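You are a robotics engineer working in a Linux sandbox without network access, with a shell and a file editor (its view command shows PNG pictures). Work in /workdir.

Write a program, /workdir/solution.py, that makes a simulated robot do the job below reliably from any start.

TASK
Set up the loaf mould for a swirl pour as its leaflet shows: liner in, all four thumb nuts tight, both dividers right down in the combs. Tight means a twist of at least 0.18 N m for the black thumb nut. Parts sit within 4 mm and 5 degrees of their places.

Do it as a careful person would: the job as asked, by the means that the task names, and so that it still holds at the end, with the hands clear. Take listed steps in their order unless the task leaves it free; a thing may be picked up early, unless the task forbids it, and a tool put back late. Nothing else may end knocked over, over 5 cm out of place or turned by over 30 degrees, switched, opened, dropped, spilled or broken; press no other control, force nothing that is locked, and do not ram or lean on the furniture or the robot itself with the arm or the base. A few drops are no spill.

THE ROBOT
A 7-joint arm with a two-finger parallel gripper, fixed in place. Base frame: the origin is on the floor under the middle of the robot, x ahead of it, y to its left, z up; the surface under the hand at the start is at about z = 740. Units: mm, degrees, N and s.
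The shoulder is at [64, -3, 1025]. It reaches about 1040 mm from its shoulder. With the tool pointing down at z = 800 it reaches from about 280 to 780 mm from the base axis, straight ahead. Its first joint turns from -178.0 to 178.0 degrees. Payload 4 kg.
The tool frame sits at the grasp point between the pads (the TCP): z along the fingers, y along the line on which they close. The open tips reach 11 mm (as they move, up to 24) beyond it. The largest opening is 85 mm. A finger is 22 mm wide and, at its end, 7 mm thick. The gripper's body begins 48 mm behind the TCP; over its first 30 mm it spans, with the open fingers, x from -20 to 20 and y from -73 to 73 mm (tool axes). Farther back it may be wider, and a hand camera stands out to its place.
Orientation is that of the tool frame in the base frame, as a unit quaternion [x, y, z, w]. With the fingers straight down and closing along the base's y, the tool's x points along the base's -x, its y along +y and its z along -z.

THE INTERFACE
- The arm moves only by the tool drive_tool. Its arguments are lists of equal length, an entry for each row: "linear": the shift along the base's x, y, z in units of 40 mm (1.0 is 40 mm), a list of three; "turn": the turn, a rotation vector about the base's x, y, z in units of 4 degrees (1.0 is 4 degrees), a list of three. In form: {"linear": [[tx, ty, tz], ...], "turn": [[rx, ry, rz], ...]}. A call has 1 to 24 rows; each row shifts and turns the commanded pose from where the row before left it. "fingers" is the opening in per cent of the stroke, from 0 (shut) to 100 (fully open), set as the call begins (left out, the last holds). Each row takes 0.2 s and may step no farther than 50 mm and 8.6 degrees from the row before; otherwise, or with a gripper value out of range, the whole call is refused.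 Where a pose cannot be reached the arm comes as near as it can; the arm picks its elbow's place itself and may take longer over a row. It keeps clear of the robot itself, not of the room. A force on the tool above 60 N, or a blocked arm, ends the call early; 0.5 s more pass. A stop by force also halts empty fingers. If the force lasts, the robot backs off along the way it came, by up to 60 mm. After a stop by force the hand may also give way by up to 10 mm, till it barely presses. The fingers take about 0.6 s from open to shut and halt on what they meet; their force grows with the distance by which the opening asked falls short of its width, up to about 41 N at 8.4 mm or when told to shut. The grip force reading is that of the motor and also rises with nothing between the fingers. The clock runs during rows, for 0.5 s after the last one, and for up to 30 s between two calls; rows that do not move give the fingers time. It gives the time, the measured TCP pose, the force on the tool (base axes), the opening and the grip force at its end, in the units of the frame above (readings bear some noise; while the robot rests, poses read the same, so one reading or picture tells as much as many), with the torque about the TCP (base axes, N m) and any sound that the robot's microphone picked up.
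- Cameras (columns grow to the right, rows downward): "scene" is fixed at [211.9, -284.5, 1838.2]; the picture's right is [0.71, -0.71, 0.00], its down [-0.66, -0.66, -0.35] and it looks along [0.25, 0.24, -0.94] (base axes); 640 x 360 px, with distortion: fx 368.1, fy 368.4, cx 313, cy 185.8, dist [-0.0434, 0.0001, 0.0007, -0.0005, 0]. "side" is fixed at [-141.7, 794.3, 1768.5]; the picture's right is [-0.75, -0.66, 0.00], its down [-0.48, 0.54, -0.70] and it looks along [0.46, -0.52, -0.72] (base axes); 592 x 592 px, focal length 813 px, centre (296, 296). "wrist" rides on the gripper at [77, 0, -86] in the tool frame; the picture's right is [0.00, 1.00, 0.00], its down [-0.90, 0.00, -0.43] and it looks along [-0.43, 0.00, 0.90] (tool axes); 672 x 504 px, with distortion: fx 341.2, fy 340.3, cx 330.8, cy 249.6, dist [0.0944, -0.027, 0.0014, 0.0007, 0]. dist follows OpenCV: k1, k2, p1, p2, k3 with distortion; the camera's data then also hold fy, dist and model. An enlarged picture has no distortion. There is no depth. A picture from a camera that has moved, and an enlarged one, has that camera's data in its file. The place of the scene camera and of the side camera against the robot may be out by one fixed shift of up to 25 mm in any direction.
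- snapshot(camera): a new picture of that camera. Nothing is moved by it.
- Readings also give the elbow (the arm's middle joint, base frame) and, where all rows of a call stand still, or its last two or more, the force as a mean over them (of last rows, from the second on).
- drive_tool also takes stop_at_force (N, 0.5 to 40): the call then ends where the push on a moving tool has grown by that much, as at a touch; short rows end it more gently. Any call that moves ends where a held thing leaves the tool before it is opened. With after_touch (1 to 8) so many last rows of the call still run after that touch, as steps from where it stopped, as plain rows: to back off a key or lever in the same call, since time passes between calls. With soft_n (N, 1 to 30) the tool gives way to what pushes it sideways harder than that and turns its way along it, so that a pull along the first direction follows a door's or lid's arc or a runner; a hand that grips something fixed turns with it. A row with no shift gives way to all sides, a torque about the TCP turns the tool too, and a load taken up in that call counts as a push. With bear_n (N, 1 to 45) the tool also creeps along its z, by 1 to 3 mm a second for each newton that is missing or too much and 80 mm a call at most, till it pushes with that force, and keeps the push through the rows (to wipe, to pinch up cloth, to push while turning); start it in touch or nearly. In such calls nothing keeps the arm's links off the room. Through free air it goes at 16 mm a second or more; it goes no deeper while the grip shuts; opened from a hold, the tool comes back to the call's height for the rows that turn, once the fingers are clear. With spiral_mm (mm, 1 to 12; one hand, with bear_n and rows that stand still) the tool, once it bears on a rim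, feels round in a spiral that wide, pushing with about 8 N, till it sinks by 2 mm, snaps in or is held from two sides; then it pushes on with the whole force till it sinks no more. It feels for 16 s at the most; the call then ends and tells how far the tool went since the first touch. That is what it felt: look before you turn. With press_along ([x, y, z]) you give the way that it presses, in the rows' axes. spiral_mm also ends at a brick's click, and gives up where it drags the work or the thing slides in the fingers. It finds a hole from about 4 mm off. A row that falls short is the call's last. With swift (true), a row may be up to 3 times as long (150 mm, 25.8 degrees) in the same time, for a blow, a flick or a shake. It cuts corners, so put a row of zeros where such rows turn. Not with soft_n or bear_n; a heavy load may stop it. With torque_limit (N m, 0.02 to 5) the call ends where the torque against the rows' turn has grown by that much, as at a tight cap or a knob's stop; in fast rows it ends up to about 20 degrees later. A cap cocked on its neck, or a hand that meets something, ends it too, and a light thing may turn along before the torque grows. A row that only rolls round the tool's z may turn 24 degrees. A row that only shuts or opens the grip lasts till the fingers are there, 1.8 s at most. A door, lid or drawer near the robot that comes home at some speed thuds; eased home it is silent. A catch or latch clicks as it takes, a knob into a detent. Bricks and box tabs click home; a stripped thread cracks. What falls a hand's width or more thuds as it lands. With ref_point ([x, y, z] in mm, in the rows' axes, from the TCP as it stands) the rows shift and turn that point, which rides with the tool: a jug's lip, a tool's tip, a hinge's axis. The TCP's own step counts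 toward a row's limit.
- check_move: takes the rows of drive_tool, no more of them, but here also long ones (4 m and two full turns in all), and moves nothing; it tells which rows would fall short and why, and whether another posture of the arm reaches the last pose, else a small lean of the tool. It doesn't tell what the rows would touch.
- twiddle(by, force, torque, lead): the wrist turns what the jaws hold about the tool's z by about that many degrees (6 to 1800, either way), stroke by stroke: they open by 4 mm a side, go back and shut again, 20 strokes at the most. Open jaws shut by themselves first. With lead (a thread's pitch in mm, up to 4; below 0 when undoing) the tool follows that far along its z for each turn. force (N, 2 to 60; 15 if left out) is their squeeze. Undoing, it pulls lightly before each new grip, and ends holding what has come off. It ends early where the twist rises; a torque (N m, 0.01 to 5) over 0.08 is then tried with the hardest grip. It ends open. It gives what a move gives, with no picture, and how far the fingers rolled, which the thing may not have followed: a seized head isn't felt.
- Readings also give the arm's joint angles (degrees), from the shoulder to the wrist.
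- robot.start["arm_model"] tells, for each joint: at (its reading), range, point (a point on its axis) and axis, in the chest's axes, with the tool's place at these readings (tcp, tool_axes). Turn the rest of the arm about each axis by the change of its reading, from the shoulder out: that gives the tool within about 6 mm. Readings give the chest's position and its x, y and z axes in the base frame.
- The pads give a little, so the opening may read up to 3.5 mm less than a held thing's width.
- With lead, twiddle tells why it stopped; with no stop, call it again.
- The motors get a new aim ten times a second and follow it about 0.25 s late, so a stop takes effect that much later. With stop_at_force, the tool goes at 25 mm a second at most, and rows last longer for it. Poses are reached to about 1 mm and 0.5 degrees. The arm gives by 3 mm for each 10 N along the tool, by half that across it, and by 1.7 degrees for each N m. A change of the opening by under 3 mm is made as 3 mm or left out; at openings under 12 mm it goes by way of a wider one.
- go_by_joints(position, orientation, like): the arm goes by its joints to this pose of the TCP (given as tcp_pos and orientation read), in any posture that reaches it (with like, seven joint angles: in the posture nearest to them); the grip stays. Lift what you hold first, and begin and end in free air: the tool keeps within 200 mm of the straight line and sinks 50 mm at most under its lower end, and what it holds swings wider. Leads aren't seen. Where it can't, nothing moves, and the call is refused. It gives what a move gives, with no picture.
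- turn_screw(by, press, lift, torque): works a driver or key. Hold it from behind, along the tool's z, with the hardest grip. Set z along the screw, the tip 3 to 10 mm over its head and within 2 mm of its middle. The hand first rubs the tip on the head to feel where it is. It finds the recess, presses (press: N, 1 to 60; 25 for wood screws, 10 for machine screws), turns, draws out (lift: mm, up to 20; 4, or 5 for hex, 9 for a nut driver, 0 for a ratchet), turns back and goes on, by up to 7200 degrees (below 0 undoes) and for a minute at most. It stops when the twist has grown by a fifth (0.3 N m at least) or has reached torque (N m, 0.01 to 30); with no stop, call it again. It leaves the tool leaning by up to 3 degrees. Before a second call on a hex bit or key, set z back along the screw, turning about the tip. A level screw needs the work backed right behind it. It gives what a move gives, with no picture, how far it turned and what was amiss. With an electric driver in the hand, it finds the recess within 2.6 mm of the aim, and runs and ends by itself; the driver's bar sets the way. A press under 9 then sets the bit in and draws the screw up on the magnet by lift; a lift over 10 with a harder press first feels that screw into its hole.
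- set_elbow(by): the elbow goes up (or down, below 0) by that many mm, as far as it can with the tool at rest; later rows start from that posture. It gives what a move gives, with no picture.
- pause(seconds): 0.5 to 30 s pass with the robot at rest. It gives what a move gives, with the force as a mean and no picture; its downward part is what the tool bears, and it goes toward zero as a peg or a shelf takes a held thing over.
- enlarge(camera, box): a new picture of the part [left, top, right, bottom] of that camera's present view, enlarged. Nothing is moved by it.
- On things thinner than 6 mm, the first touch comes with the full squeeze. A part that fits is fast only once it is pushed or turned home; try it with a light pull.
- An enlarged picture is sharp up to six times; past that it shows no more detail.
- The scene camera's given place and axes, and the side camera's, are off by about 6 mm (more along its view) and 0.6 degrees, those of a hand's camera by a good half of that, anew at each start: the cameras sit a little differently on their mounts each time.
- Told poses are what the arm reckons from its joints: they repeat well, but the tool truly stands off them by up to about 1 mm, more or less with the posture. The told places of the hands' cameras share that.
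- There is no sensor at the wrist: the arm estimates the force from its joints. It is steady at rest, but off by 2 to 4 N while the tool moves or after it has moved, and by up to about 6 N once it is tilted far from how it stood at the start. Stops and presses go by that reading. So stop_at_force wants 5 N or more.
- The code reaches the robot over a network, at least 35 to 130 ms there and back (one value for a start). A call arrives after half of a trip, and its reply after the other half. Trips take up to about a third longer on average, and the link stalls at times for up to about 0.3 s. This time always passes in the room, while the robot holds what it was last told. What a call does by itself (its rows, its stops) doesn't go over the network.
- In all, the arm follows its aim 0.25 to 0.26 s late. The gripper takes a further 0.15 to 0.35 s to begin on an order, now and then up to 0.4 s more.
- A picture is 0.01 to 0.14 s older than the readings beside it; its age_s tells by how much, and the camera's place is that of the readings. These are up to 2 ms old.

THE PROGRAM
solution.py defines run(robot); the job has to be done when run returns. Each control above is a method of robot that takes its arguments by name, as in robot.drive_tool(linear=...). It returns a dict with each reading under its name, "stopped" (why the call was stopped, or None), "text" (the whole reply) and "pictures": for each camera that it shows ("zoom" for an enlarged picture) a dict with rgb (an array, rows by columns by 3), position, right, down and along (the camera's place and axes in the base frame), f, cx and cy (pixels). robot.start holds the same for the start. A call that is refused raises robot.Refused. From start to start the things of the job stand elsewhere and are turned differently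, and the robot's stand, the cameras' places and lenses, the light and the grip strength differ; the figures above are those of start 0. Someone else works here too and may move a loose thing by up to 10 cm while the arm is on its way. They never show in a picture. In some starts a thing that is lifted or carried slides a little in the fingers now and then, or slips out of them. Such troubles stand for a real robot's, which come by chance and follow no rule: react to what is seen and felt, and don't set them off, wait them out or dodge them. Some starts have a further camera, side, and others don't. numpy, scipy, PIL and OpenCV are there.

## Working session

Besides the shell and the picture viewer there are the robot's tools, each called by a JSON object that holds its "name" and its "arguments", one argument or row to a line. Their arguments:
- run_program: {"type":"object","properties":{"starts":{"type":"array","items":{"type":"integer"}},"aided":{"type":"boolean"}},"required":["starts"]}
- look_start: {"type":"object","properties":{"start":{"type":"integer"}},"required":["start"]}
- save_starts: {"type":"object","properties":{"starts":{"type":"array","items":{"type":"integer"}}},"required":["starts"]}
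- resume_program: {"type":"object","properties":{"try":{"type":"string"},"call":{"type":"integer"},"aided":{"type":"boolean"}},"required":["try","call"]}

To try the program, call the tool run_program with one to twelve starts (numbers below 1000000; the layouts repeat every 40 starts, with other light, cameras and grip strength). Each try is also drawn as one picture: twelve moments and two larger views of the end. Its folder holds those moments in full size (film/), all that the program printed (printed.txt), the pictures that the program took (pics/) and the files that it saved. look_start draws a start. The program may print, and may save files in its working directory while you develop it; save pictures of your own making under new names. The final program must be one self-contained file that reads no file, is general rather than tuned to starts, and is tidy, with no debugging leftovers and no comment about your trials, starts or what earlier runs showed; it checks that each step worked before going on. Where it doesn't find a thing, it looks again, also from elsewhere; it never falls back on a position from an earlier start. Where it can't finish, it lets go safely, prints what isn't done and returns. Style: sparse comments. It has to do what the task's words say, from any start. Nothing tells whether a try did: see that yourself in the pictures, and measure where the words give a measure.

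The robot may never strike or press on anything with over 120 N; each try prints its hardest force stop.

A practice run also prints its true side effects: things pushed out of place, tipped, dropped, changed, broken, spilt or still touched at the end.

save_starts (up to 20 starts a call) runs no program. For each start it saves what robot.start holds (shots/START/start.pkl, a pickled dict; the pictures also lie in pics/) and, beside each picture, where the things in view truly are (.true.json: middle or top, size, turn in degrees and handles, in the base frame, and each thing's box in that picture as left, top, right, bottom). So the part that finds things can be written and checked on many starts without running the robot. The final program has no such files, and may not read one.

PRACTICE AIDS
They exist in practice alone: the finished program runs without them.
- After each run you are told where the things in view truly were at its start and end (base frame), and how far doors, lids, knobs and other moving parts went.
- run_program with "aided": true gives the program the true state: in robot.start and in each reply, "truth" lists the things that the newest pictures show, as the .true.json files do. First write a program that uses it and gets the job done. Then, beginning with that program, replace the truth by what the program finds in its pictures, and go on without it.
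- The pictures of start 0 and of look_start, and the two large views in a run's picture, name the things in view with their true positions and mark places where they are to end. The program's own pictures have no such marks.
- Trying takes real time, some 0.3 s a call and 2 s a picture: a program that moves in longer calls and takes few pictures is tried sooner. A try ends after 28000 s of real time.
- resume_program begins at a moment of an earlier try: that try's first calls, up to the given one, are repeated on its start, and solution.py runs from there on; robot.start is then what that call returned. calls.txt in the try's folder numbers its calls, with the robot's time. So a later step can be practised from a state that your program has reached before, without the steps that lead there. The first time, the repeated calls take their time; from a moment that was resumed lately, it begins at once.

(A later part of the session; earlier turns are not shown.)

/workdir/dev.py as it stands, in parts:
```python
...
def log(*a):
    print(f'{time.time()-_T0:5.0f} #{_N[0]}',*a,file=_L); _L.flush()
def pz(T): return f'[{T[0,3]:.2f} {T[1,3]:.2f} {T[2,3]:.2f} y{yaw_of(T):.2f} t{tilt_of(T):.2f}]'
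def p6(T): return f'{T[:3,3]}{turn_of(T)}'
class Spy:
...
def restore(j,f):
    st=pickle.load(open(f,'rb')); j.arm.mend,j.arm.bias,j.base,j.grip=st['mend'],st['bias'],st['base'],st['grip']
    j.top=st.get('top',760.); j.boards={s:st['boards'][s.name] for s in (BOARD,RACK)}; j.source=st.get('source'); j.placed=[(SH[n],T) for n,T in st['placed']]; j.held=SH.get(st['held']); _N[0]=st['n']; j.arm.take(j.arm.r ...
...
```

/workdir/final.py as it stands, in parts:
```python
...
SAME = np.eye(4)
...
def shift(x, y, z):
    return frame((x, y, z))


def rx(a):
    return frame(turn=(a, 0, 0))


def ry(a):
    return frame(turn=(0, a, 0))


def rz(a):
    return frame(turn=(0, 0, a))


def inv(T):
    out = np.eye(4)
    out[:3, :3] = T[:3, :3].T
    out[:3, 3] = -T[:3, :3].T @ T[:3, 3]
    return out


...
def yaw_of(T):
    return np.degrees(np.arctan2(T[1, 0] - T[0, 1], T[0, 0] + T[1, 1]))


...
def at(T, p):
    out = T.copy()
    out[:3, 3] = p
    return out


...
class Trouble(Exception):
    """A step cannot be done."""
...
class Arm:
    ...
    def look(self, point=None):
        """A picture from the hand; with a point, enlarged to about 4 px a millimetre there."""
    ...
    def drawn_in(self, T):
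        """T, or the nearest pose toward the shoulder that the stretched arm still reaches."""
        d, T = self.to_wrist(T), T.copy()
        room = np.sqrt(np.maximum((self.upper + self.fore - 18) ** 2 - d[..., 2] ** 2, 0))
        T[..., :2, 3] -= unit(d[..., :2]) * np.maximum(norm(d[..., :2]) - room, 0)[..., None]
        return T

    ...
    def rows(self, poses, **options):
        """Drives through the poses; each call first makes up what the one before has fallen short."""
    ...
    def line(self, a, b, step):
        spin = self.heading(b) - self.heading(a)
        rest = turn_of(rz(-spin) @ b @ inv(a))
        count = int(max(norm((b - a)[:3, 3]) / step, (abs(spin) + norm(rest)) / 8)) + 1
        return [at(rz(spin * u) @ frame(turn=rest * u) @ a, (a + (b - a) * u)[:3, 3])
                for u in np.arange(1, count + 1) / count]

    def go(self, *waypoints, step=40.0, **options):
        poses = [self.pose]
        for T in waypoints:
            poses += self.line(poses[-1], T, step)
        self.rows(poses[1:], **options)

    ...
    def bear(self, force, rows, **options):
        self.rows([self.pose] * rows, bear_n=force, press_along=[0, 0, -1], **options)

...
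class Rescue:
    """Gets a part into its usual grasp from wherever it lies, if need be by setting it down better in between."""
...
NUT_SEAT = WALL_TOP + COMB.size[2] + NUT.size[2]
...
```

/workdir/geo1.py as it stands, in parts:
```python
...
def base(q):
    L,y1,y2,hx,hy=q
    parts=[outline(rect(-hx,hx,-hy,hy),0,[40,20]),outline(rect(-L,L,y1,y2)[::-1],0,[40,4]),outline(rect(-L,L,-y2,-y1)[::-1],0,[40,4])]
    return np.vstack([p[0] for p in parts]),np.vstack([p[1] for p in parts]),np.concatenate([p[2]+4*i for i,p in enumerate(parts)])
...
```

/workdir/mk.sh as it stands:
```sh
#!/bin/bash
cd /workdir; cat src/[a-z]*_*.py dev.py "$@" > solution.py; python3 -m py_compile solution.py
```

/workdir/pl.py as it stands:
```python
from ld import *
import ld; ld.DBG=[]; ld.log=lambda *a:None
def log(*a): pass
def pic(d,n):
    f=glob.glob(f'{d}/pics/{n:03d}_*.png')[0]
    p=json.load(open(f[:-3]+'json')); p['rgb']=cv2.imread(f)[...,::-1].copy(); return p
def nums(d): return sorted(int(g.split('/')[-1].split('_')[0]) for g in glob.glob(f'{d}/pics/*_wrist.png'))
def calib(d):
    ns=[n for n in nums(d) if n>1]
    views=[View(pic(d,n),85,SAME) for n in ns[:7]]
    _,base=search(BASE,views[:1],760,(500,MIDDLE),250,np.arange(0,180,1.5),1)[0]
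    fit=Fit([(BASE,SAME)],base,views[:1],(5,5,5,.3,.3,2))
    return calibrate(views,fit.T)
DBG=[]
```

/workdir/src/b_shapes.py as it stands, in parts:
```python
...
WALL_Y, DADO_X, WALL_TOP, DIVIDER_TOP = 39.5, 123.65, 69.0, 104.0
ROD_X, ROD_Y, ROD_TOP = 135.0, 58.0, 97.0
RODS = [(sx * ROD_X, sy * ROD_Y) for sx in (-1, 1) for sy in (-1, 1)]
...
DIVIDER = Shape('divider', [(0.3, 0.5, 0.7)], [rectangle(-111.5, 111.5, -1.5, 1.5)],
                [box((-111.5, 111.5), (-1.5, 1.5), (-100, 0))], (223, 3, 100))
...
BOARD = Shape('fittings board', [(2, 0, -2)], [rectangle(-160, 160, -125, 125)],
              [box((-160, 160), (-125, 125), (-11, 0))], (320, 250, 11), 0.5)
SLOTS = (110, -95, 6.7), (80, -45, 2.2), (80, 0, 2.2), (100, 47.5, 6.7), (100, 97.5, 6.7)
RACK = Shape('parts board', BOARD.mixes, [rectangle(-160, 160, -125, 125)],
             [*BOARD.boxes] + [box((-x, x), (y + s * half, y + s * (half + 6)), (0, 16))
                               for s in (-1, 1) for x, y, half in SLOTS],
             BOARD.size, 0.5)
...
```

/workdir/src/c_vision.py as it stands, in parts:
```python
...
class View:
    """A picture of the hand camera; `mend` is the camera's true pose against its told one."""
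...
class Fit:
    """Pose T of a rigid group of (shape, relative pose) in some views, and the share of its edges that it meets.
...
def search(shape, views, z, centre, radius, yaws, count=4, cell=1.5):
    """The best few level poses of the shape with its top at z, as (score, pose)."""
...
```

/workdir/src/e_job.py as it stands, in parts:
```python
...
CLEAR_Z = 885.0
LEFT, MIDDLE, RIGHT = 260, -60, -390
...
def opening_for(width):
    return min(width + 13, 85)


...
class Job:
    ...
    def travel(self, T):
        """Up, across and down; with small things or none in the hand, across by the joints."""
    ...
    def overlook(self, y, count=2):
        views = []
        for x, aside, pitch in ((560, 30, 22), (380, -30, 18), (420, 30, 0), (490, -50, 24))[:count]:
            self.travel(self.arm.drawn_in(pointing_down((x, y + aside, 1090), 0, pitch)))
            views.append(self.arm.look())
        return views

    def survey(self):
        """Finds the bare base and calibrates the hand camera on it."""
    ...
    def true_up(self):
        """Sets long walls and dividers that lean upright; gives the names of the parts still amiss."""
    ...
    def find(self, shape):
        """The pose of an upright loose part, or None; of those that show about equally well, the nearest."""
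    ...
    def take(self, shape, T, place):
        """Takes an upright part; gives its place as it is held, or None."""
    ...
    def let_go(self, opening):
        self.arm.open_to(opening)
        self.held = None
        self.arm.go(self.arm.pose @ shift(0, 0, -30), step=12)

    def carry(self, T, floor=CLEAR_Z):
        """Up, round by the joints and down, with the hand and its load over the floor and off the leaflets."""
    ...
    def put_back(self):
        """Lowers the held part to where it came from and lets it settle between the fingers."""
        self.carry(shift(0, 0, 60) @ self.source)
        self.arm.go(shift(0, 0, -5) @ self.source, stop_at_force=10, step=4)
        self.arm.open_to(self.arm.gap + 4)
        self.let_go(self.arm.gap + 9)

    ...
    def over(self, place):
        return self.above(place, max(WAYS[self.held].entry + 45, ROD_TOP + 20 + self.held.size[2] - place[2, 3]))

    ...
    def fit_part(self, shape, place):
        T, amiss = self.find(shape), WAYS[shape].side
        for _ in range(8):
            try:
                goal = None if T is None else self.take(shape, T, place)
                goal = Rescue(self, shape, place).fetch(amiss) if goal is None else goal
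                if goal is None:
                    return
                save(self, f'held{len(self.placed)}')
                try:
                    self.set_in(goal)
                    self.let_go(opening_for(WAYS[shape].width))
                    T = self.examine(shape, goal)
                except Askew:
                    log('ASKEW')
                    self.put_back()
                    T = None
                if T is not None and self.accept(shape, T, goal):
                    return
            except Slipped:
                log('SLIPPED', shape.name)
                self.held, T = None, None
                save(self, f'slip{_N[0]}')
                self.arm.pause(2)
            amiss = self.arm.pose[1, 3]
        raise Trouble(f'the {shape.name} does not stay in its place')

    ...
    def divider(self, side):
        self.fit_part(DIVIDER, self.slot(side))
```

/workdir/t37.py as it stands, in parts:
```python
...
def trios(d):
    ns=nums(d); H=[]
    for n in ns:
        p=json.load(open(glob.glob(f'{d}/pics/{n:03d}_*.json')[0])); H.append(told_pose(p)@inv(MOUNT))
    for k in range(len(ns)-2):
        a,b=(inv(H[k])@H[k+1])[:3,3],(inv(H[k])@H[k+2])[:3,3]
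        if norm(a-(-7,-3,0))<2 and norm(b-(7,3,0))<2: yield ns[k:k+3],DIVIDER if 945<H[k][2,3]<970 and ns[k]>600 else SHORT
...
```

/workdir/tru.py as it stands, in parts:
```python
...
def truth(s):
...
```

```bash
cd /workdir && cat > t38.py <<'E'
exec(open('t37.py').read().split('def lateral')[0])
for d in R:
    t=[(tr[0],s.name[0]) for tr,s in trios(d)]
    print(d[5:],' '.join(f'{n}{s}' for n,s in t))
E
python3 t38.py; grep -n -B1 -A9 "def put_back" src/e_job.py; cat e17.py; cat lg.sh
```

```text
042_start132 371s 381s 422s 432s 990d 1038d
042_start134 173s 183s 226s 236s 828d 876d
042_start135 223s 233s 276s 285s 816d 863d
042_start137 162s 172s 216s 226s 743d 790d
042_start138 167s 177s 220s 230s 766d 815d
042_start139 195s 205s 248s 258s 773d 820d
042_start140 217s 226s 322s 331s 923d 970d
042_start155 161s 171s 215s 224s 732d 779d
043_start205 162s 172s 216s 226s
043_start207 163s 173s 216s 226s 742d 789d
043_start222 167s 177s 220s 230s 836d 883d
043_start223 161s 171s 215s 225s 774d 862d
043_start230 167s 177s 220s 230s 760d 808d
043_start233 164s 174s 217s 227s 734d 781d
043_start237 328s 338s 381s 390s 885d 933d
043_start239 166s 176s 219s 229s 764d 812d
049_start282 167s 237s 308s 317s 359s 425s 492s 560s 569s 1060d 1132d 1151d
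049_start284 163s 173s 217s 227s 795d 842d
049_start288 162s 172s 215s 225s 757d 804d
049_start291 164s 174s 218s 227s 760d 824d
049_start293 163s 173s 217s 227s 750d 798d
049_start298 169s 179s 223s 233s 773d 822d
308-
309:    def put_back(self):
310-        """Lowers the held part to where it came from and lets it settle between the fingers."""
311-        self.carry(shift(0, 0, 60) @ self.source)
312-        self.arm.go(shift(0, 0, -5) @ self.source, stop_at_force=10, step=4)
313-        self.arm.open_to(self.arm.gap + 4)
314-        self.let_go(self.arm.gap + 9)
315-
316-    def withdraw(self):
317-        """Puts back what the hand still holds and takes the hand clear."""
318-        try:

CHANCE={LONG:.7,SHORT:.7,LINER:.7,COMB:.5,DIVIDER:.7}; LAST=7
_set_in=Job.set_in
def set_in(job,place):
    arm,shape,rng,n=job.arm,job.held,job.rng,len(job.placed)
    if n in job.dropped or rng.random()>CHANCE[shape]:
        job.dropped.add(n); return _set_in(job,place)
    job.dropped.add(n)
    T=job.over(place); z=CLEAR_Z+max(shape.size[2],25)
    up,over=[arm.drawn_in(at(P,(*P[:2,3],max(P[2,3],z)))) for P in (arm.pose,T)]
    poses=[arm.pose]
    for W in (up,over,T): poses+=arm.line(poses[-1],W,40)
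    k=int(rng.integers(1,len(poses)) if rng.random()<.4 else rng.integers(1,min(5,len(poses))))
    arm.rows(poses[1:k+1]); arm.least_gap=0
    arm.rows((poses[k+1:k+4]+[poses[-1]]*3)[:3],fingers=float(min(100,(arm.gap+12)/.85)))
    log('DROP',shape.name,k,len(poses)); raise Slipped
Job.set_in=set_in
def run(robot):
    robot=Spy(robot); job=Job(robot); job.dropped=set()
    job.rng=np.random.default_rng(int(abs(robot.start['pictures']['wrist']['rgb'].astype(int).sum())))
    steps=[job.survey,lambda:job.long_wall(-1),lambda:job.long_wall(1),lambda:job.short_wall(-1),lambda:job.short_wall(1),job.liner,lambda:job.comb(-1),lambda:job.comb(1),lambda:job.divider(-1),lambda:job.divider(1)][:LAST+1]
    resume(job,steps)
    try:
        for s in steps: s()
        log('ALL DONE')
    except (Trouble,Slipped) as e: log('TROUBLE',repr(e)); print(repr(e))
#!/bin/bash
# lg.sh run [pattern-to-drop]
f=$(ls -d /workdir/runs/$1*/ | head -1)log.txt
grep -v "${2:-   \. }" $f | sed 's/^ *[0-9]* //; s/ sg\[[^]]*\]//' | cut -c1-${3:-230}
```

```bash
cd /workdir && python3 - <<'E'
p='src/e_job.py'; s=open(p).read()
s=s.replace('''        self.carry(shift(0, 0, 60) @ self.source)
        self.arm.go(shift(0, 0, -5) @ self.source, stop_at_force=10, step=4)
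''','''        # Carried high, as a part that has turned in the fingers hangs lower than reckoned.
        self.carry(shift(0, 0, 60) @ self.source, CLEAR_Z + 60)
        self.arm.go(shift(0, 0, -5) @ self.source, stop_at_force=10, step=4)
''')
open(p,'w').write(s)
E
cat > e25.py <<'E'

def run(robot):
    robot=Spy(robot); job=Job(robot); arm=job.arm
    job.survey(); log('mend',p6(arm.mend),pz(job.base))
    place=shift(0,-10,DIVIDER_TOP)
    def tr(): return [(x['centre'],x['tilt'],x['yaw']) for x in (robot.truth['things'] if isinstance(robot.truth,dict) else robot.truth) if 'divider' in x['name']]
    try:
        for ang in (20,-20):
            goal=job.take(DIVIDER,job.find(DIVIDER),place)
            job.travel(job.over(goal))
            flat=job.base@shift(0,0,100)@rz(yaw_of(goal))@inv(job.grip)
            tipped=at(flat@ry(ang),flat[:3,3])
            arm.go(shift(0,0,80)@tipped)
            arm.go(shift(0,0,-3)@tipped,stop_at_force=12,step=4)
            arm.go(shift(0,0,80)@tipped); arm.go(job.over(goal)); arm.look(); log('PIVOTED',tr())
            job.put_back(); job.overlook(LEFT); log('BACK',tr())
        log('ALL DONE')
    except (Trouble,Slipped) as e: log('TROUBLE',repr(e)); print(repr(e))
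E
./mk.sh e25.py
```

```text
(no output)
```

{"name": "run_program", "arguments": {
  "starts": [282,288],
  "aided": true
}}

```text
start 282: the program ran to its end; ended at 179 s after 111 calls; force stops 0; side effects: none; picture: runs/050_start282/film.png
truly, at the start (base frame, mm): grooved mould base middle [468.0, -40.0, 798.0], turned -88.0 degrees; purple mould liner middle [424.0, -285.0, 787.0], turned -87.0 degrees; long mould wall middle [425.0, 388.0, 789.0], turned -1.0 degrees; short mould wall middle [356.0, 197.0, 785.0], turned -91.0 degrees; red comb clamp middle [347.0, -387.0, 758.0], turned -87.0 degrees; swirl divider middle [423.0, 292.0, 801.0], turned -1.0 degrees; long mould wall middle [424.0, 338.0, 789.0], turned -1.0 degrees; short mould wall middle [486.0, 194.0, 785.0], turned -91.0 degrees; red comb clamp middle [513.0, -378.0, 758.0], turned -87.0 degrees; swirl divider middle [422.0, 247.0, 801.0], turned -1.0 degrees; black thumb nut middle [306.0, -457.0, 758.0], turned 175.0 degrees; black thumb nut middle [399.0, -459.0, 758.0], turned 3.0 degrees; black thumb nut middle [470.0, -479.0, 758.0], turned -1.0 degrees; black thumb nut middle [553.0, -434.0, 758.0], turned 100.0 degrees; slotted parts board middle [423.0, 290.0, 753.0], turned -91.0 degrees
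truly, at the end (base frame, mm): grooved mould base middle [468.0, -40.0, 798.0], turned -88.0 degrees; purple mould liner middle [424.0, -285.0, 787.0], turned -87.0 degrees; long mould wall middle [425.0, 387.0, 789.0], turned -1.0 degrees; short mould wall middle [356.0, 196.0, 785.0], turned -91.0 degrees; red comb clamp middle [347.0, -387.0, 758.0], turned -87.0 degrees; swirl divider middle [423.0, 293.0, 801.0], turned -1.0 degrees; long mould wall middle [424.0, 337.0, 789.0], turned -1.0 degrees; short mould wall middle [486.0, 193.0, 785.0], turned -91.0 degrees; red comb clamp middle [513.0, -378.0, 758.0], turned -87.0 degrees; swirl divider middle [406.0, 250.0, 779.0], turned -1.0 degrees; black thumb nut middle [306.0, -457.0, 758.0], turned 175.0 degrees; black thumb nut middle [399.0, -459.0, 758.0], turned 3.0 degrees; black thumb nut middle [470.0, -479.0, 758.0], turned -1.0 degrees; black thumb nut middle [553.0, -434.0, 758.0], turned 100.0 degrees; slotted parts board middle [423.0, 289.0, 753.0], turned -91.0 degrees

start 288: the program ran to its end; ended at 146 s after 88 calls; force stops 0; side effects: none; picture: runs/050_start288/film.png
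truly, at the start (base frame, mm): grooved mould base middle [572.0, 20.0, 798.0], turned -90.0 degrees; purple mould liner middle [563.0, -226.0, 787.0], turned -94.0 degrees; long mould wall middle [572.0, 446.0, 789.0], turned -6.0 degrees; short mould wall middle [487.0, 261.0, 785.0], turned -96.0 degrees; red comb clamp middle [474.0, -318.0, 758.0], turned -94.0 degrees; swirl divider middle [562.0, 350.0, 801.0], turned -6.0 degrees; long mould wall middle [567.0, 396.0, 789.0], turned -6.0 degrees; short mould wall middle [616.0, 247.0, 785.0], turned -96.0 degrees; red comb clamp middle [640.0, -329.0, 758.0], turned -94.0 degrees; swirl divider middle [557.0, 306.0, 801.0], turned -6.0 degrees; black thumb nut middle [461.0, -389.0, 758.0], turned 167.0 degrees; black thumb nut middle [517.0, -395.0, 758.0], turned -4.0 degrees; black thumb nut middle [640.0, -393.0, 758.0], turned 170.0 degrees; black thumb nut middle [697.0, -422.0, 758.0], turned 113.0 degrees; slotted parts board middle [562.0, 349.0, 753.0], turned -96.0 degrees
truly, at the end (base frame, mm): grooved mould base middle [572.0, 20.0, 798.0], turned -90.0 degrees; purple mould liner middle [563.0, -226.0, 787.0], turned -94.0 degrees; long mould wall middle [572.0, 446.0, 789.0], turned -6.0 degrees; short mould wall middle [486.0, 256.0, 786.0], turned -96.0 degrees; red comb clamp middle [474.0, -318.0, 758.0], turned -94.0 degrees; swirl divider middle [645.0, 35.0, 762.0], turned 80.0 degrees; long mould wall middle [567.0, 396.0, 789.0], turned -6.0 degrees; short mould wall middle [615.0, 242.0, 786.0], turned -96.0 degrees; red comb clamp middle [640.0, -329.0, 758.0], turned -94.0 degrees; swirl divider middle [540.0, 299.0, 777.0], turned -6.0 degrees; black thumb nut middle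 [461.0, -389.0, 758.0], turned 167.0 degrees; black thumb nut middle [517.0, -395.0, 758.0], turned -4.0 degrees; black thumb nut middle [640.0, -393.0, 758.0], turned 170.0 degrees; black thumb nut middle [697.0, -422.0, 758.0], turned 113.0 degrees; slotted parts board middle [562.0, 349.0, 753.0], turned -96.0 degrees; loaf mould leaflet middle [899.0, 259.0, 873.0], turned -90.0 degrees
Slipped()
```

```bash
cd /workdir && cp final_v2.py solution.py; for d in $(ls -d runs/* | tail -2); do echo $d; grep -E "mend|PIVOT|BACK|TROUBLE|DONE|stop_at_force" $d/log.txt | cut -c1-250; done
```

```text
runs/050_start282
   56 #42 mend [ 1.15  4.69 -2.77][0.17 0.19 0.34] [466.35 -39.89 759.57 y92.51 t0.08]
   67 #54    . drive 3 [  0.93   0.21 -69.89] {'stop_at_force': 10} t 91.4 p 467.6 247.1 859.6 F 0.3 -0.1 2.1 M 0.15 0.04 0.14 g 16.4 0.0 j 31 34 -1 96 0 49 -32
   83 #59    . drive 20 [ -0.62  -0.23 -79.03] {'stop_at_force': 12} t 103.3 p 469.2 -84.4 870.0 F -0.7 0.1 4.2 M 0.5 -0.04 0.06 g 2.8 24.6 j 22 30 28 111 10 41 -93
   85 #60    . drive 1 [-0.65 -1.34 -4.18] {'stop_at_force': 12} t 104.1 p 468.8 -86.2 867.0 F 0.0 1.0 7.5 M 0.35 0.18 -0.04 g 2.8 23.4 j 22 30 28 112 10 40 -93
   90 #64 PIVOTED [([423.0, 292.0, 801.0], 2, -1.0), ([477.0, -29.0, 956.0], 19, -88.0)]
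  103 #67    . drive 17 [ -0.11   0.41 -64.6 ] {'stop_at_force': 10} t 117.1 p 468.0 247.0 875.6 F 0.2 -0.7 2.2 M 0.06 0.16 0.11 g 2.8 24.1 j 31 33 0 94 1 53 -33 stopped in row 15: the force on the tool changed by as much 
  113 #77 BACK [([423.0, 292.0, 801.0], 2, -1.0), ([405.0, 242.0, 801.0], 5, -1.0)]
  125 #89    . drive 3 [  0.07   0.19 -70.69] {'stop_at_force': 10} t 143.5 p 450.3 237.0 859.2 F -0.7 0.8 2.2 M 0.02 -0.17 0.19 g 14.9 0.1 j 30 32 -1 100 1 48 -33
  142 #94    . drive 20 [ -0.96  -0.53 -78.64] {'stop_at_force': 12} t 155.3 p 469.1 -85.0 883.4 F 0.4 1.0 2.1 M -0.11 0.0 0.21 g 2.8 24.1 j -12 32 20 100 -31 64 -41 stopped in row 20: the force on the tool changed by as much 
  147 #98 PIVOTED [([423.0, 287.0, 801.0], 2, -1.0), ([478.0, -40.0, 937.0], 1, -87.0)]
  160 #101    . drive 17 [ -0.79   0.09 -65.57] {'stop_at_force': 10} t 168.1 p 451.4 238.3 875.0 F 0.4 -0.8 1.7 M 0.2 -0.04 0.13 g 2.8 24.2 j 30 31 -1 99 0 50 -31 stopped in row 14: the force on the tool changed by as much 
  171 #111 BACK [([423.0, 293.0, 801.0], 5, -1.0), ([406.0, 250.0, 779.0], 57, -1.0)]
  171 #111 ALL DONE
runs/050_start288
   54 #38 mend [-0.76 -0.86  3.06][-0.12 -0.13 -0.15] [571.73 19.21 759.98 y89.95 t0.06]
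   66 #50    . drive 3 [  0.62   0.77 -69.87] {'stop_at_force': 10} t 86.3 p 601.5 301.7 860.9 F 1.9 -2.0 0.4 M 0.31 0.31 0.11 g 16.0 0.2 j 29 51 0 61 0 68 -35
   82 #55    . drive 20 [  0.03  -0.11 -79.69] {'stop_at_force': 12} t 98.4 p 570.6 64.7 869.0 F 0.4 -1.3 1.3 M 0.05 -0.02 -0.01 g 2.9 15.3 j -22 42 -29 88 -1 53 90
   84 #56    . drive 1 [ 0.94  0.38 -2.98] {'stop_at_force': 12} t 99.2 p 572.6 65.3 868.1 F -0.7 -1.5 4.5 M -0.04 0.12 0.12 g 3.2 15.3 j -21 43 -29 88 -1 53 90
   89 #60 PIVOTED [([562.0, 350.0, 801.0], 2, -6.0), ([582.0, 10.0, 954.0], 19, 90.0)]
  102 #63    . drive 17 [  0.34   0.92 -64.49] {'stop_at_force': 10} t 112.0 p 601.4 301.8 892.9 F 0.0 -1.4 0.4 M 0.28 0.09 0.08 g 2.9 15.2 j 28 49 -2 58 2 72 -36 stopped in row 11: the force on the tool changed by as much 
  113 #73 BACK [([562.0, 350.0, 801.0], 2, -6.0), ([539.0, 298.0, 777.0], 62, -6.0)]
  126 #85    . drive 3 [ -0.09   0.77 -69.79] {'stop_at_force': 10} t 139.6 p 605.6 347.4 860.1 F 1.7 -1.1 -0.5 M 0.21 0.28 0.08 g 16.7 0.0 j 32 56 -2 52 2 73 -40
  136 #88 TROUBLE Slipped()
```

```bash
cd /workdir && tail -8 runs/050_start288/log.txt | cut -c1-300; echo; sed -n '/#8[5-9] /p;/#9[0-2] /p' runs/050_start282/log.txt | cut -c1-200; for d in runs/04[239]_*; do echo -n "${d:5}: "; awk '{d=$2-p; if($4=="pause" && d>2.0 && d<3.2 && q=="drive_tool") printf "%s(%ds) ",$1,$2; p=$2; q=$4}' $d/calls.txt; echo; done; grep -l "left the tool" runs/*/log.txt | wc -l; for f in $(grep -l "left the tool" runs/*/log.txt); do grep -n "left the tool" $f | head -3 | awk -v f=$f '{printf "%s %s | ", substr(f,6,12), $0}' | grep -oE "^[^ ]+|#[0-9]+| g [0-9.]+" | tr '\n' ' '; echo; done | head -60
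```

```text
  122 #81    . drive 1 [ -0.14   0.61 -29.78] {} t 134.0 p 606.0 346.1 929.5 F 1.2 -1.0 -0.8 M 0.24 0.16 0.14 g 16.7 0.0 j 32 52 -2 45 1 82 -39
  123 #83 hover divider [561.40 351.36 851.29 y173.74 t0.07] sh0.59/58
  124 #84    . drive 1 [0. 0. 0.] {'fingers': 18.823529411764707} t 136.1 p 606.1 346.3 930.3 F 1.4 -0.8 -0.3 M 0.24 0.2 0.13 g 16.7 0.0 j 32 52 -2 45 1 82 -39
  126 #85    . drive 3 [ -0.09   0.77 -69.79] {'stop_at_force': 10} t 139.6 p 605.6 347.4 860.1 F 1.7 -1.1 -0.5 M 0.21 0.28 0.08 g 16.7 0.0 j 32 56 -2 52 2 73 -40
  128 #86    . drive 1 [0. 0. 0.] {'fingers': 0.0} t 140.8 p 605.7 346.9 860.4 F 1.4 -2.5 -0.3 M 0.17 0.31 0.01 g 3.2 16.2 j 32 56 -1 51 2 73 -40
  130 #87    . drive 3 [ 0.  0. 30.] {} t 141.9 p 606.0 347.5 889.8 F 2.0 -1.1 -1.1 M 0.35 0.38 0.04 g 2.9 15.4 j 32 54 -2 49 2 77 -40
  136 #88    . drive 17 [ -24.58 -282.64  107.34] {} t 145.8 p 581.5 65.6 997.6 F 0.4 -2.0 -0.7 M 0.28 -0.02 0.07 g 0.0 16.2 j -6 34 -23 72 13 77 73 heard: thud stopped in row 17: the held thing left the tool; the command
  136 #88 TROUBLE Slipped()

  121 #85    . drive 1 [  0.08  -0.14 -29.91] {} t 138.0 p 450.0 236.6 930.0 F 1.8 0.5 1.1 M -0.01 0.24 0.1 g 14.9 0.1 j 30 26 -1 95 1 59 -33
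  123 #87 hover divider [405.04 238.27 850.35 y179.04 t0.01] sh0.94/49
  123 #88    . drive 1 [0. 0. 0.] {'fingers': 18.823529411764707} t 140.0 p 450.0 236.7 930.1 F 1.0 0.9 0.8 M -0.07 0.11 0.09 g 14.9 0.2 j 30 26 -1 95 1 59 -33
  125 #89    . drive 3 [  0.07   0.19 -70.69] {'stop_at_force': 10} t 143.5 p 450.3 237.0 859.2 F -0.7 0.8 2.2 M 0.02 -0.17 0.19 g 14.9 0.1 j 30 32 -1 100 1 48 -33
  127 #90    . drive 1 [0. 0. 0.] {'fingers': 0.0} t 144.7 p 449.9 238.5 859.3 F 0.3 3.5 2.6 M 0.27 -0.16 0.19 g 3.1 23.7 j 30 32 -2 100 0 47 -32
  129 #91    . drive 3 [ 0.  0. 30.] {} t 145.9 p 449.5 237.0 890.1 F 0.3 -0.2 -1.8 M 0.15 -0.04 -0.15 g 2.8 24.4 j 30 29 -1 98 1 52 -33
  134 #92    . drive 15 [  29.15 -322.    106.51] {} t 149.6 p 478.2 -85.5 996.7 F -0.3 1.2 1.3 M -0.12 0.1 0.05 g 2.8 23.8 j 6 19 24 94 -8 69 -68
042_start132: 160(302s) 252(454s) 717(1558s) 
042_start134: 
042_start135: 61(103s) 
042_start137: 
042_start138: 
042_start139: 
042_start140: 98(157s) 233(347s) 465(692s) 
042_start155: 
043_start205: 274(413s) 368(557s) 
043_start207: 
043_start222: 
043_start223: 
043_start230: 
043_start233: 
043_start237: 53(92s) 184(300s) 
043_start239: 
049_start282: 1287(2763s) 
049_start284: 
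049_start288: 
049_start291: 
049_start293: 
049_start298: 
29
026_start25/ #205  g 40.2 
026_start3/l #91  g 0.0 
027_start25/ #49  g 0.0 
027_start45/ #72  g 0.0 #448  g 0.0 
027_start47/ #178  g 0.0 
028_start47/ #149  g 0.0 
028_start50/ #80  g 0.0 
028_start53/ #149  g 0.0 
029_start25/ #59  g 0.0 
029_start45/ #328  g 0.0 
029_start47/ #294  g 0.0 
030_start70/ #138  g 0.0 
031_start62/ #77  g 0.0 
031_start72/ #501  g 0.0 
031_start89/ #82  g 0.0 
031_start93/ #43  g 0.0 
034_start110 #142  g 0.0 
034_start112 #326  g 0.0 
034_start117 #209  g 0.0 
034_start118 #375  g 0.0 
037_start110 #99  g 0.0 
039_start121 #832  g 0.0 
042_start132 #159  g 0.0 #251  g 0.0 #716  g 0.0 
042_start134 #630  g 0.0 
042_start135 #60  g 0.0 
042_start140 #97  g 0.0 #232  g 0.0 #464  g 0.0 
045_start205 #112  g 0.0 
046_start205 #256  g 28.1 
050_start288 #88  g 0.0 
```

View /workdir/runs/050_start288/film.png

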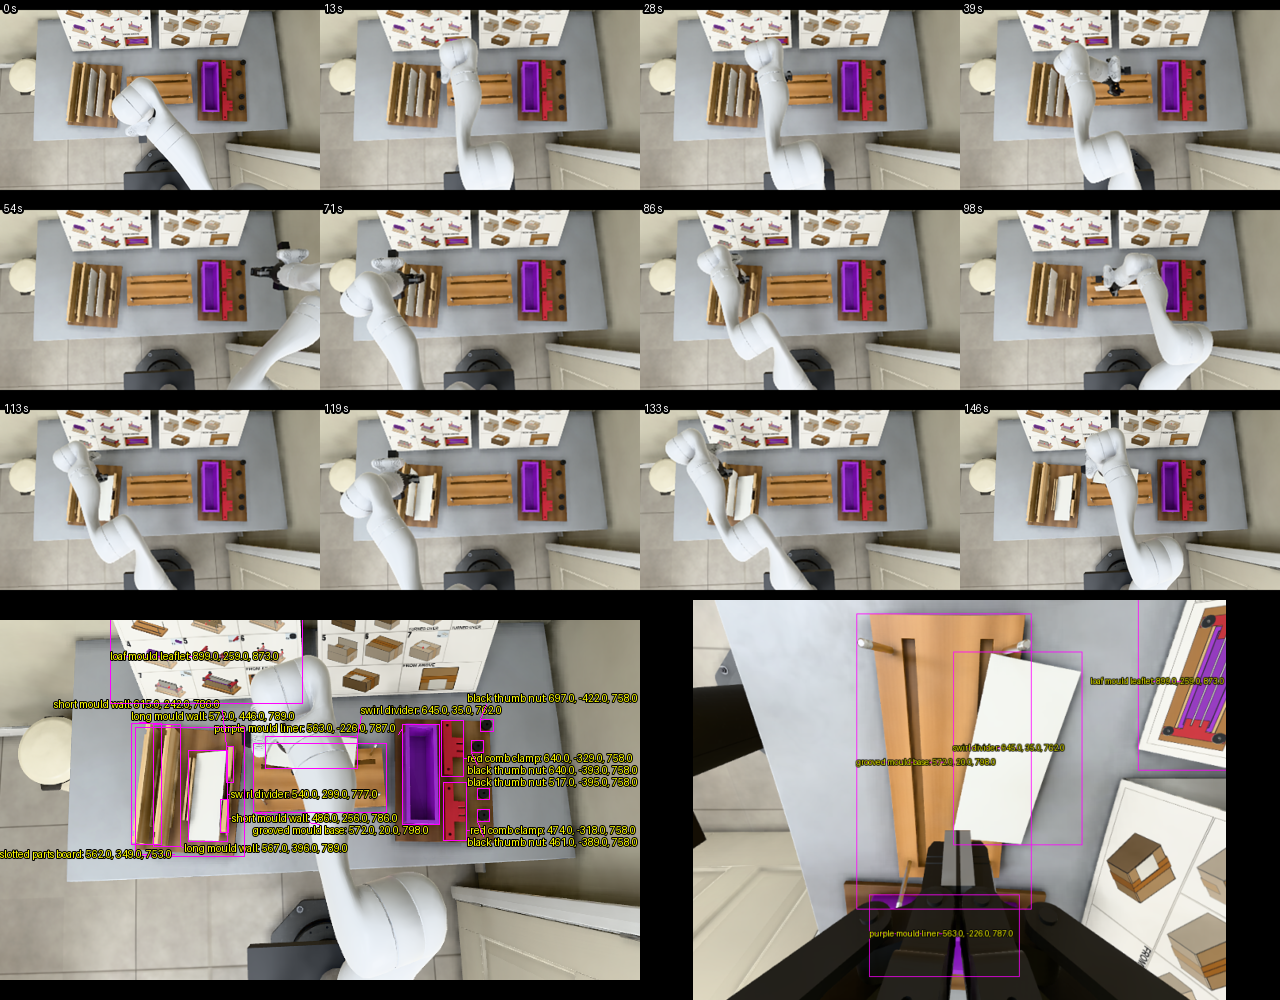

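```bash
cd /workdir && python3 - <<'E'
p='src/e_job.py'; s=open(p).read()
s=s.replace('''    def withdraw(self):
''','''    def shelve(self):
        """Levels the held divider in a wide slot of the rack and leans it there; it would miss its own narrow one."""
        arm, slot = self.arm, self.boards[RACK] @ shift(0, SLOTS[-1][1], 0)
        hand = min((slot @ shift(0, 0, DIVIDER.size[2]) @ rz(turn) @ inv(self.grip) for turn in (0, 180)),
                   key=self.strain)
        self.carry(shift(0, 0, 80) @ hand, CLEAR_Z + 60)
        arm.go(shift(0, 0, 10) @ hand, stop_at_force=12, step=4)
        arm.bear(15, 20)
        arm.go(*[slot @ shift(0, lean / 7, 1) @ rx(lean) @ inv(slot) @ hand for lean in (0, 27)], step=5)
        self.let_go(opening_for(DIVIDER.size[1]))

    def withdraw(self):
''')
s=s.replace('''                except Askew:
                    self.put_back()
''','''                except Askew:
                    (self.shelve if shape is DIVIDER else self.put_back)()
''')
open(p,'w').write(s)
E
grep -n -A4 "except Askew" src/e_job.py; awk '$1>655 && $1<700' runs/049_start288/calls.txt | awk '{printf "%s:%s:%s ", $1, int($2), substr($4,1,2)} END{print ""}'; cat src/g_run.py | head -20; grep -n "def fetch" -A32 src/ee_rescue.py
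```

```text
487:                except Askew:
488-                    log('ASKEW')
489-                    self.put_back()
490-                    T = None
491-                if T is not None and self.accept(shape, T, goal):
656:1838:dr 657:1839:dr 658:1841:go 659:1842:dr 660:1843:pa 661:1843:sn 662:1843:en 663:1844:dr 664:1846:go 665:1847:dr 666:1848:pa 667:1849:sn 668:1849:en 669:1850:dr 670:1855:go 671:1856:pa 672:1856:sn 673:1860:go 674:1861:pa 675:1861:sn 676:1866:go 677:1867:pa 678:1867:sn 679:1869:go 680:1870:pa 681:1871:sn 682:1874:go 683:1875:dr 684:1876:pa 685:1876:sn 686:1877:dr 687:1881:dr 688:1882:dr 689:1883:dr 690:1887:dr 691:1888:pa 692:1888:sn 693:1890:dr 694:1893:dr 695:1894:dr 696:1895:dr 697:1896:pa 698:1896:sn 699:1897:dr 


# ---------------------------------------------------------------- the leaflet's steps

def run(robot):
    robot = Spy(robot)
    job = Job(robot)
    nuts = Nuts(job)
    steps = [('finding the base', job.survey),
             ('first long wall', lambda: job.long_wall(-1)), ('second long wall', lambda: job.long_wall(1)),
             ('first short wall', lambda: job.short_wall(-1)), ('second short wall', lambda: job.short_wall(1)),
             ('liner', job.liner),
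             ('first comb', lambda: job.comb(-1)), ('second comb', lambda: job.comb(1)),
             ('first two thumb nuts', lambda: nuts.clamp(-1)), ('last two thumb nuts', lambda: nuts.clamp(1)),
             ('first divider', lambda: job.divider(-1)), ('second divider', lambda: job.divider(1))]
    resume(job, steps)
    try:
        while steps:
            steps[0][1]()
            steps.pop(0)
275:    def fetch(self, y):
276-        """Gives the part's place as it is held, or None if it has fallen right into that place."""
277-        job, arm, shape, T = self.job, self.arm, self.shape, None
278-        for _ in range(12):
279-            plan = T is not None and self.plan(T)
280-            if not plan:
281-                T, plan = self.choose(y)
282-                if T is None:
283-                    return None
284-            (best, rests), y = plan, T[1, 3]
285-            grasp, width = self.grasps[best], self.widths[best]
286-            seen = self.look_closer(T, T @ grasp)
287-            if seen is not None and (norm(((seen - T) @ grasp)[:3, 3]) > 8 or norm(turn_of(seen @ inv(T))) > 8):
288-                T = seen
289-            elif seen is None or not job.close_on(shape, seen, grasp, width):
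290-                self.failed.append(T @ grasp)
291-                job.loose, T = job.loose + [(shape, T)], None
292-            elif best < len(self.usual):
293-                _, _, turn, grasp = self.usual[best]
294-                job.grip, goal = inv(grasp), self.place @ rz(turn)
295-                job.carry(job.over(goal), self.floor())
296-                return goal
297-            else:
298-                T = self.set_down(rests, width)
299-                y = arm.pose[1, 3]
300-        raise Trouble(f'could not take the {shape.name}')
```

```bash
cd /workdir && sed -i '489s/self.put_back()/(self.shelve if shape is DIVIDER else self.put_back)()/' src/e_job.py && sed -n 487,490p src/e_job.py && cat > t39.py <<'E'
from pl import *
import sys
d=sys.argv[1]; call=int(sys.argv[2])
mend,base,_=calib(d); ns=[n for n in nums(d) if n>1]; top=base[2,3]; boards={}
for shape,y,two in ((BOARD,RIGHT,ns[7:9]),(RACK,LEFT,ns[9:11])):
    views=[View(pic(d,n),85,mend) for n in two]
    _,T=search(shape,views,top-20+11,(500,y),220,np.arange(-45,45,1.5),1)[0]
    f=Fit([(shape,SAME)],T,views,(3,3,.3,.1,.1,2)); boards[shape.name]=f.T; print(pz(f.T),f.share)
P=[('long wall',shift(0,s*WALL_Y,WALL_TOP)@rz(90+90*s)) for s in (-1,1)]+[('short wall',shift(s*DADO_X,0,WALL_TOP)@rz(90)) for s in (-1,1)]+[('liner',shift(0,0,73))]
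P+=[('comb',shift(e*(ROD_X+.2),0,83)@rz(-90*e)) for e in (-1,1)]+[('thumb nut',shift(*r,NUT_SEAT)) for r in RODS]
pickle.dump(dict(mend=mend,bias=np.zeros(3),base=base,top=top,placed=P,held=None,grip=SAME,n=call,boards=boards,source=None),open('v/state288.pkl','wb'))
E
python3 t39.py runs/049_start288 675; cat > e26.py <<'E'

PLAN=[('pivot',20),('pivot',-20),('go',0),('drop',.55)]
_set_in=Job.set_in
def tr(job):
    t=job.arm.robot.truth
    return [(x['centre'],x['tilt'],x['yaw']) for x in (t['things'] if isinstance(t,dict) else t) if 'divider' in x['name']]
def set_in(job,place):
    arm,shape=job.arm,job.held
    kind,val=PLAN.pop(0) if PLAN else ('go',0)
    log('TEST',kind,val,tr(job))
    if kind=='go': return _set_in(job,place)
    if kind=='pivot':
        flat=job.base@shift(0,115*np.sign((inv(job.base)@shift(0,0,0))[1,3]),80)@rz(yaw_of(place))@inv(job.grip)
        tipped=at(flat@ry(val),flat[:3,3])
        job.travel(shift(0,0,150)@flat); arm.go(shift(0,0,80)@tipped); arm.go(shift(0,0,30)@tipped,stop_at_force=12,step=4); arm.bear(18,20)
        arm.go(shift(0,0,190)@tipped); arm.go(shift(0,0,190)@flat); arm.look(); log('PIVOTED',tr(job)); raise Askew
    T=job.over(place); z=CLEAR_Z+max(shape.size[2],25)
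    up,over=[arm.drawn_in(at(P,(*P[:2,3],max(P[2,3],z)))) for P in (arm.pose,T)]
    poses=[arm.pose]
    for W in (up,over,T): poses+=arm.line(poses[-1],W,40)
    k=max(1,int(val*(len(poses)-1)))
    arm.rows(poses[1:k+1]); arm.least_gap=0
    arm.rows((poses[k+1:k+4]+[poses[-1]]*3)[:3],fingers=float(min(100,(arm.gap+12)/.85)))
    log('DROP',shape.name,k,len(poses)); raise Slipped
Job.set_in=set_in
_stock=Rescue.take_stock
def take_stock(s,y):
    s.count=getattr(s,'count',0)+1
    if s.count>2: raise Trouble('enough')
    _stock(s,y); log('TRUE',tr(s.job))
Rescue.take_stock=take_stock
def run(robot):
    robot=Spy(robot); job=Job(robot); restore(job,'/workdir/v/state288.pkl')
    try:
        log('AMISS',job.true_up())
        for side in (-1,1): job.divider(side); log('IN',side)
        log('ALL DONE')
    except (Trouble,Slipped) as e: log('TROUBLE',repr(e)); print(repr(e))
E
./mk.sh e26.py
```

```text
                except Askew:
                    log('ASKEW')
                    (self.shelve if shape is DIVIDER else self.put_back)()
                    T = None
[557.85 -301.79 751.42 y-3.83 t0.05] 0.7351351351351352
[562.98 362.25 751.52 y-6.26 t0.01] 0.6229508196721312
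```

{"name": "resume_program", "arguments": {
  "try": "049_start288",
  "call": 675,
  "aided": true
}}

```text
start 288: the program ran to its end; ended at 2130 s after 149 calls; force stops 0; side effects: none; picture: runs/051_start288/film.png
truly, at the start (base frame, mm): grooved mould base middle [572.0, 20.0, 798.0], turned -90.0 degrees; purple mould liner middle [563.0, -226.0, 787.0], turned -94.0 degrees; long mould wall middle [572.0, 446.0, 789.0], turned -6.0 degrees; short mould wall middle [487.0, 261.0, 785.0], turned -96.0 degrees; red comb clamp middle [474.0, -318.0, 758.0], turned -94.0 degrees; swirl divider middle [562.0, 350.0, 801.0], turned -6.0 degrees; long mould wall middle [567.0, 396.0, 789.0], turned -6.0 degrees; short mould wall middle [616.0, 247.0, 785.0], turned -96.0 degrees; red comb clamp middle [640.0, -329.0, 758.0], turned -94.0 degrees; swirl divider middle [557.0, 306.0, 801.0], turned -6.0 degrees; black thumb nut middle [461.0, -389.0, 758.0], turned 167.0 degrees; black thumb nut middle [517.0, -395.0, 758.0], turned -4.0 degrees; black thumb nut middle [640.0, -393.0, 758.0], turned 170.0 degrees; black thumb nut middle [697.0, -422.0, 758.0], turned 113.0 degrees; slotted parts board middle [562.0, 349.0, 753.0], turned -96.0 degrees
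truly, at the end (base frame, mm): grooved mould base middle [571.0, 19.0, 798.0], turned -90.0 degrees; purple mould liner middle [572.0, 21.0, 796.0], turned 0.0 degrees; long mould wall middle [532.0, 19.0, 790.0], turned -90.0 degrees; short mould wall middle [571.0, -105.0, 794.0], turned -90.0 degrees; red comb clamp middle [572.0, -102.0, 836.0], turned 90.0 degrees; swirl divider middle [595.0, 624.0, 741.0], turned 170.0 degrees; long mould wall middle [610.0, 19.0, 790.0], turned 90.0 degrees; short mould wall middle [571.0, 143.0, 794.0], turned -90.0 degrees; red comb clamp middle [572.0, 140.0, 836.0], turned -89.0 degrees; swirl divider middle [575.0, 494.0, 755.0], turned 174.0 degrees; black thumb nut middle [513.0, 155.0, 850.0], turned -135.0 degrees; black thumb nut middle [629.0, 155.0, 850.0], turned -50.0 degrees; black thumb nut middle [513.0, -116.0, 850.0], turned 153.0 degrees; black thumb nut middle [629.0, -116.0, 850.0], turned 50.0 degrees; slotted parts board middle [561.0, 349.0, 753.0], turned -96.0 degrees; loaf mould leaflet middle [899.0, 259.0, 873.0], turned -90.0 degrees
Trouble('enough')
```

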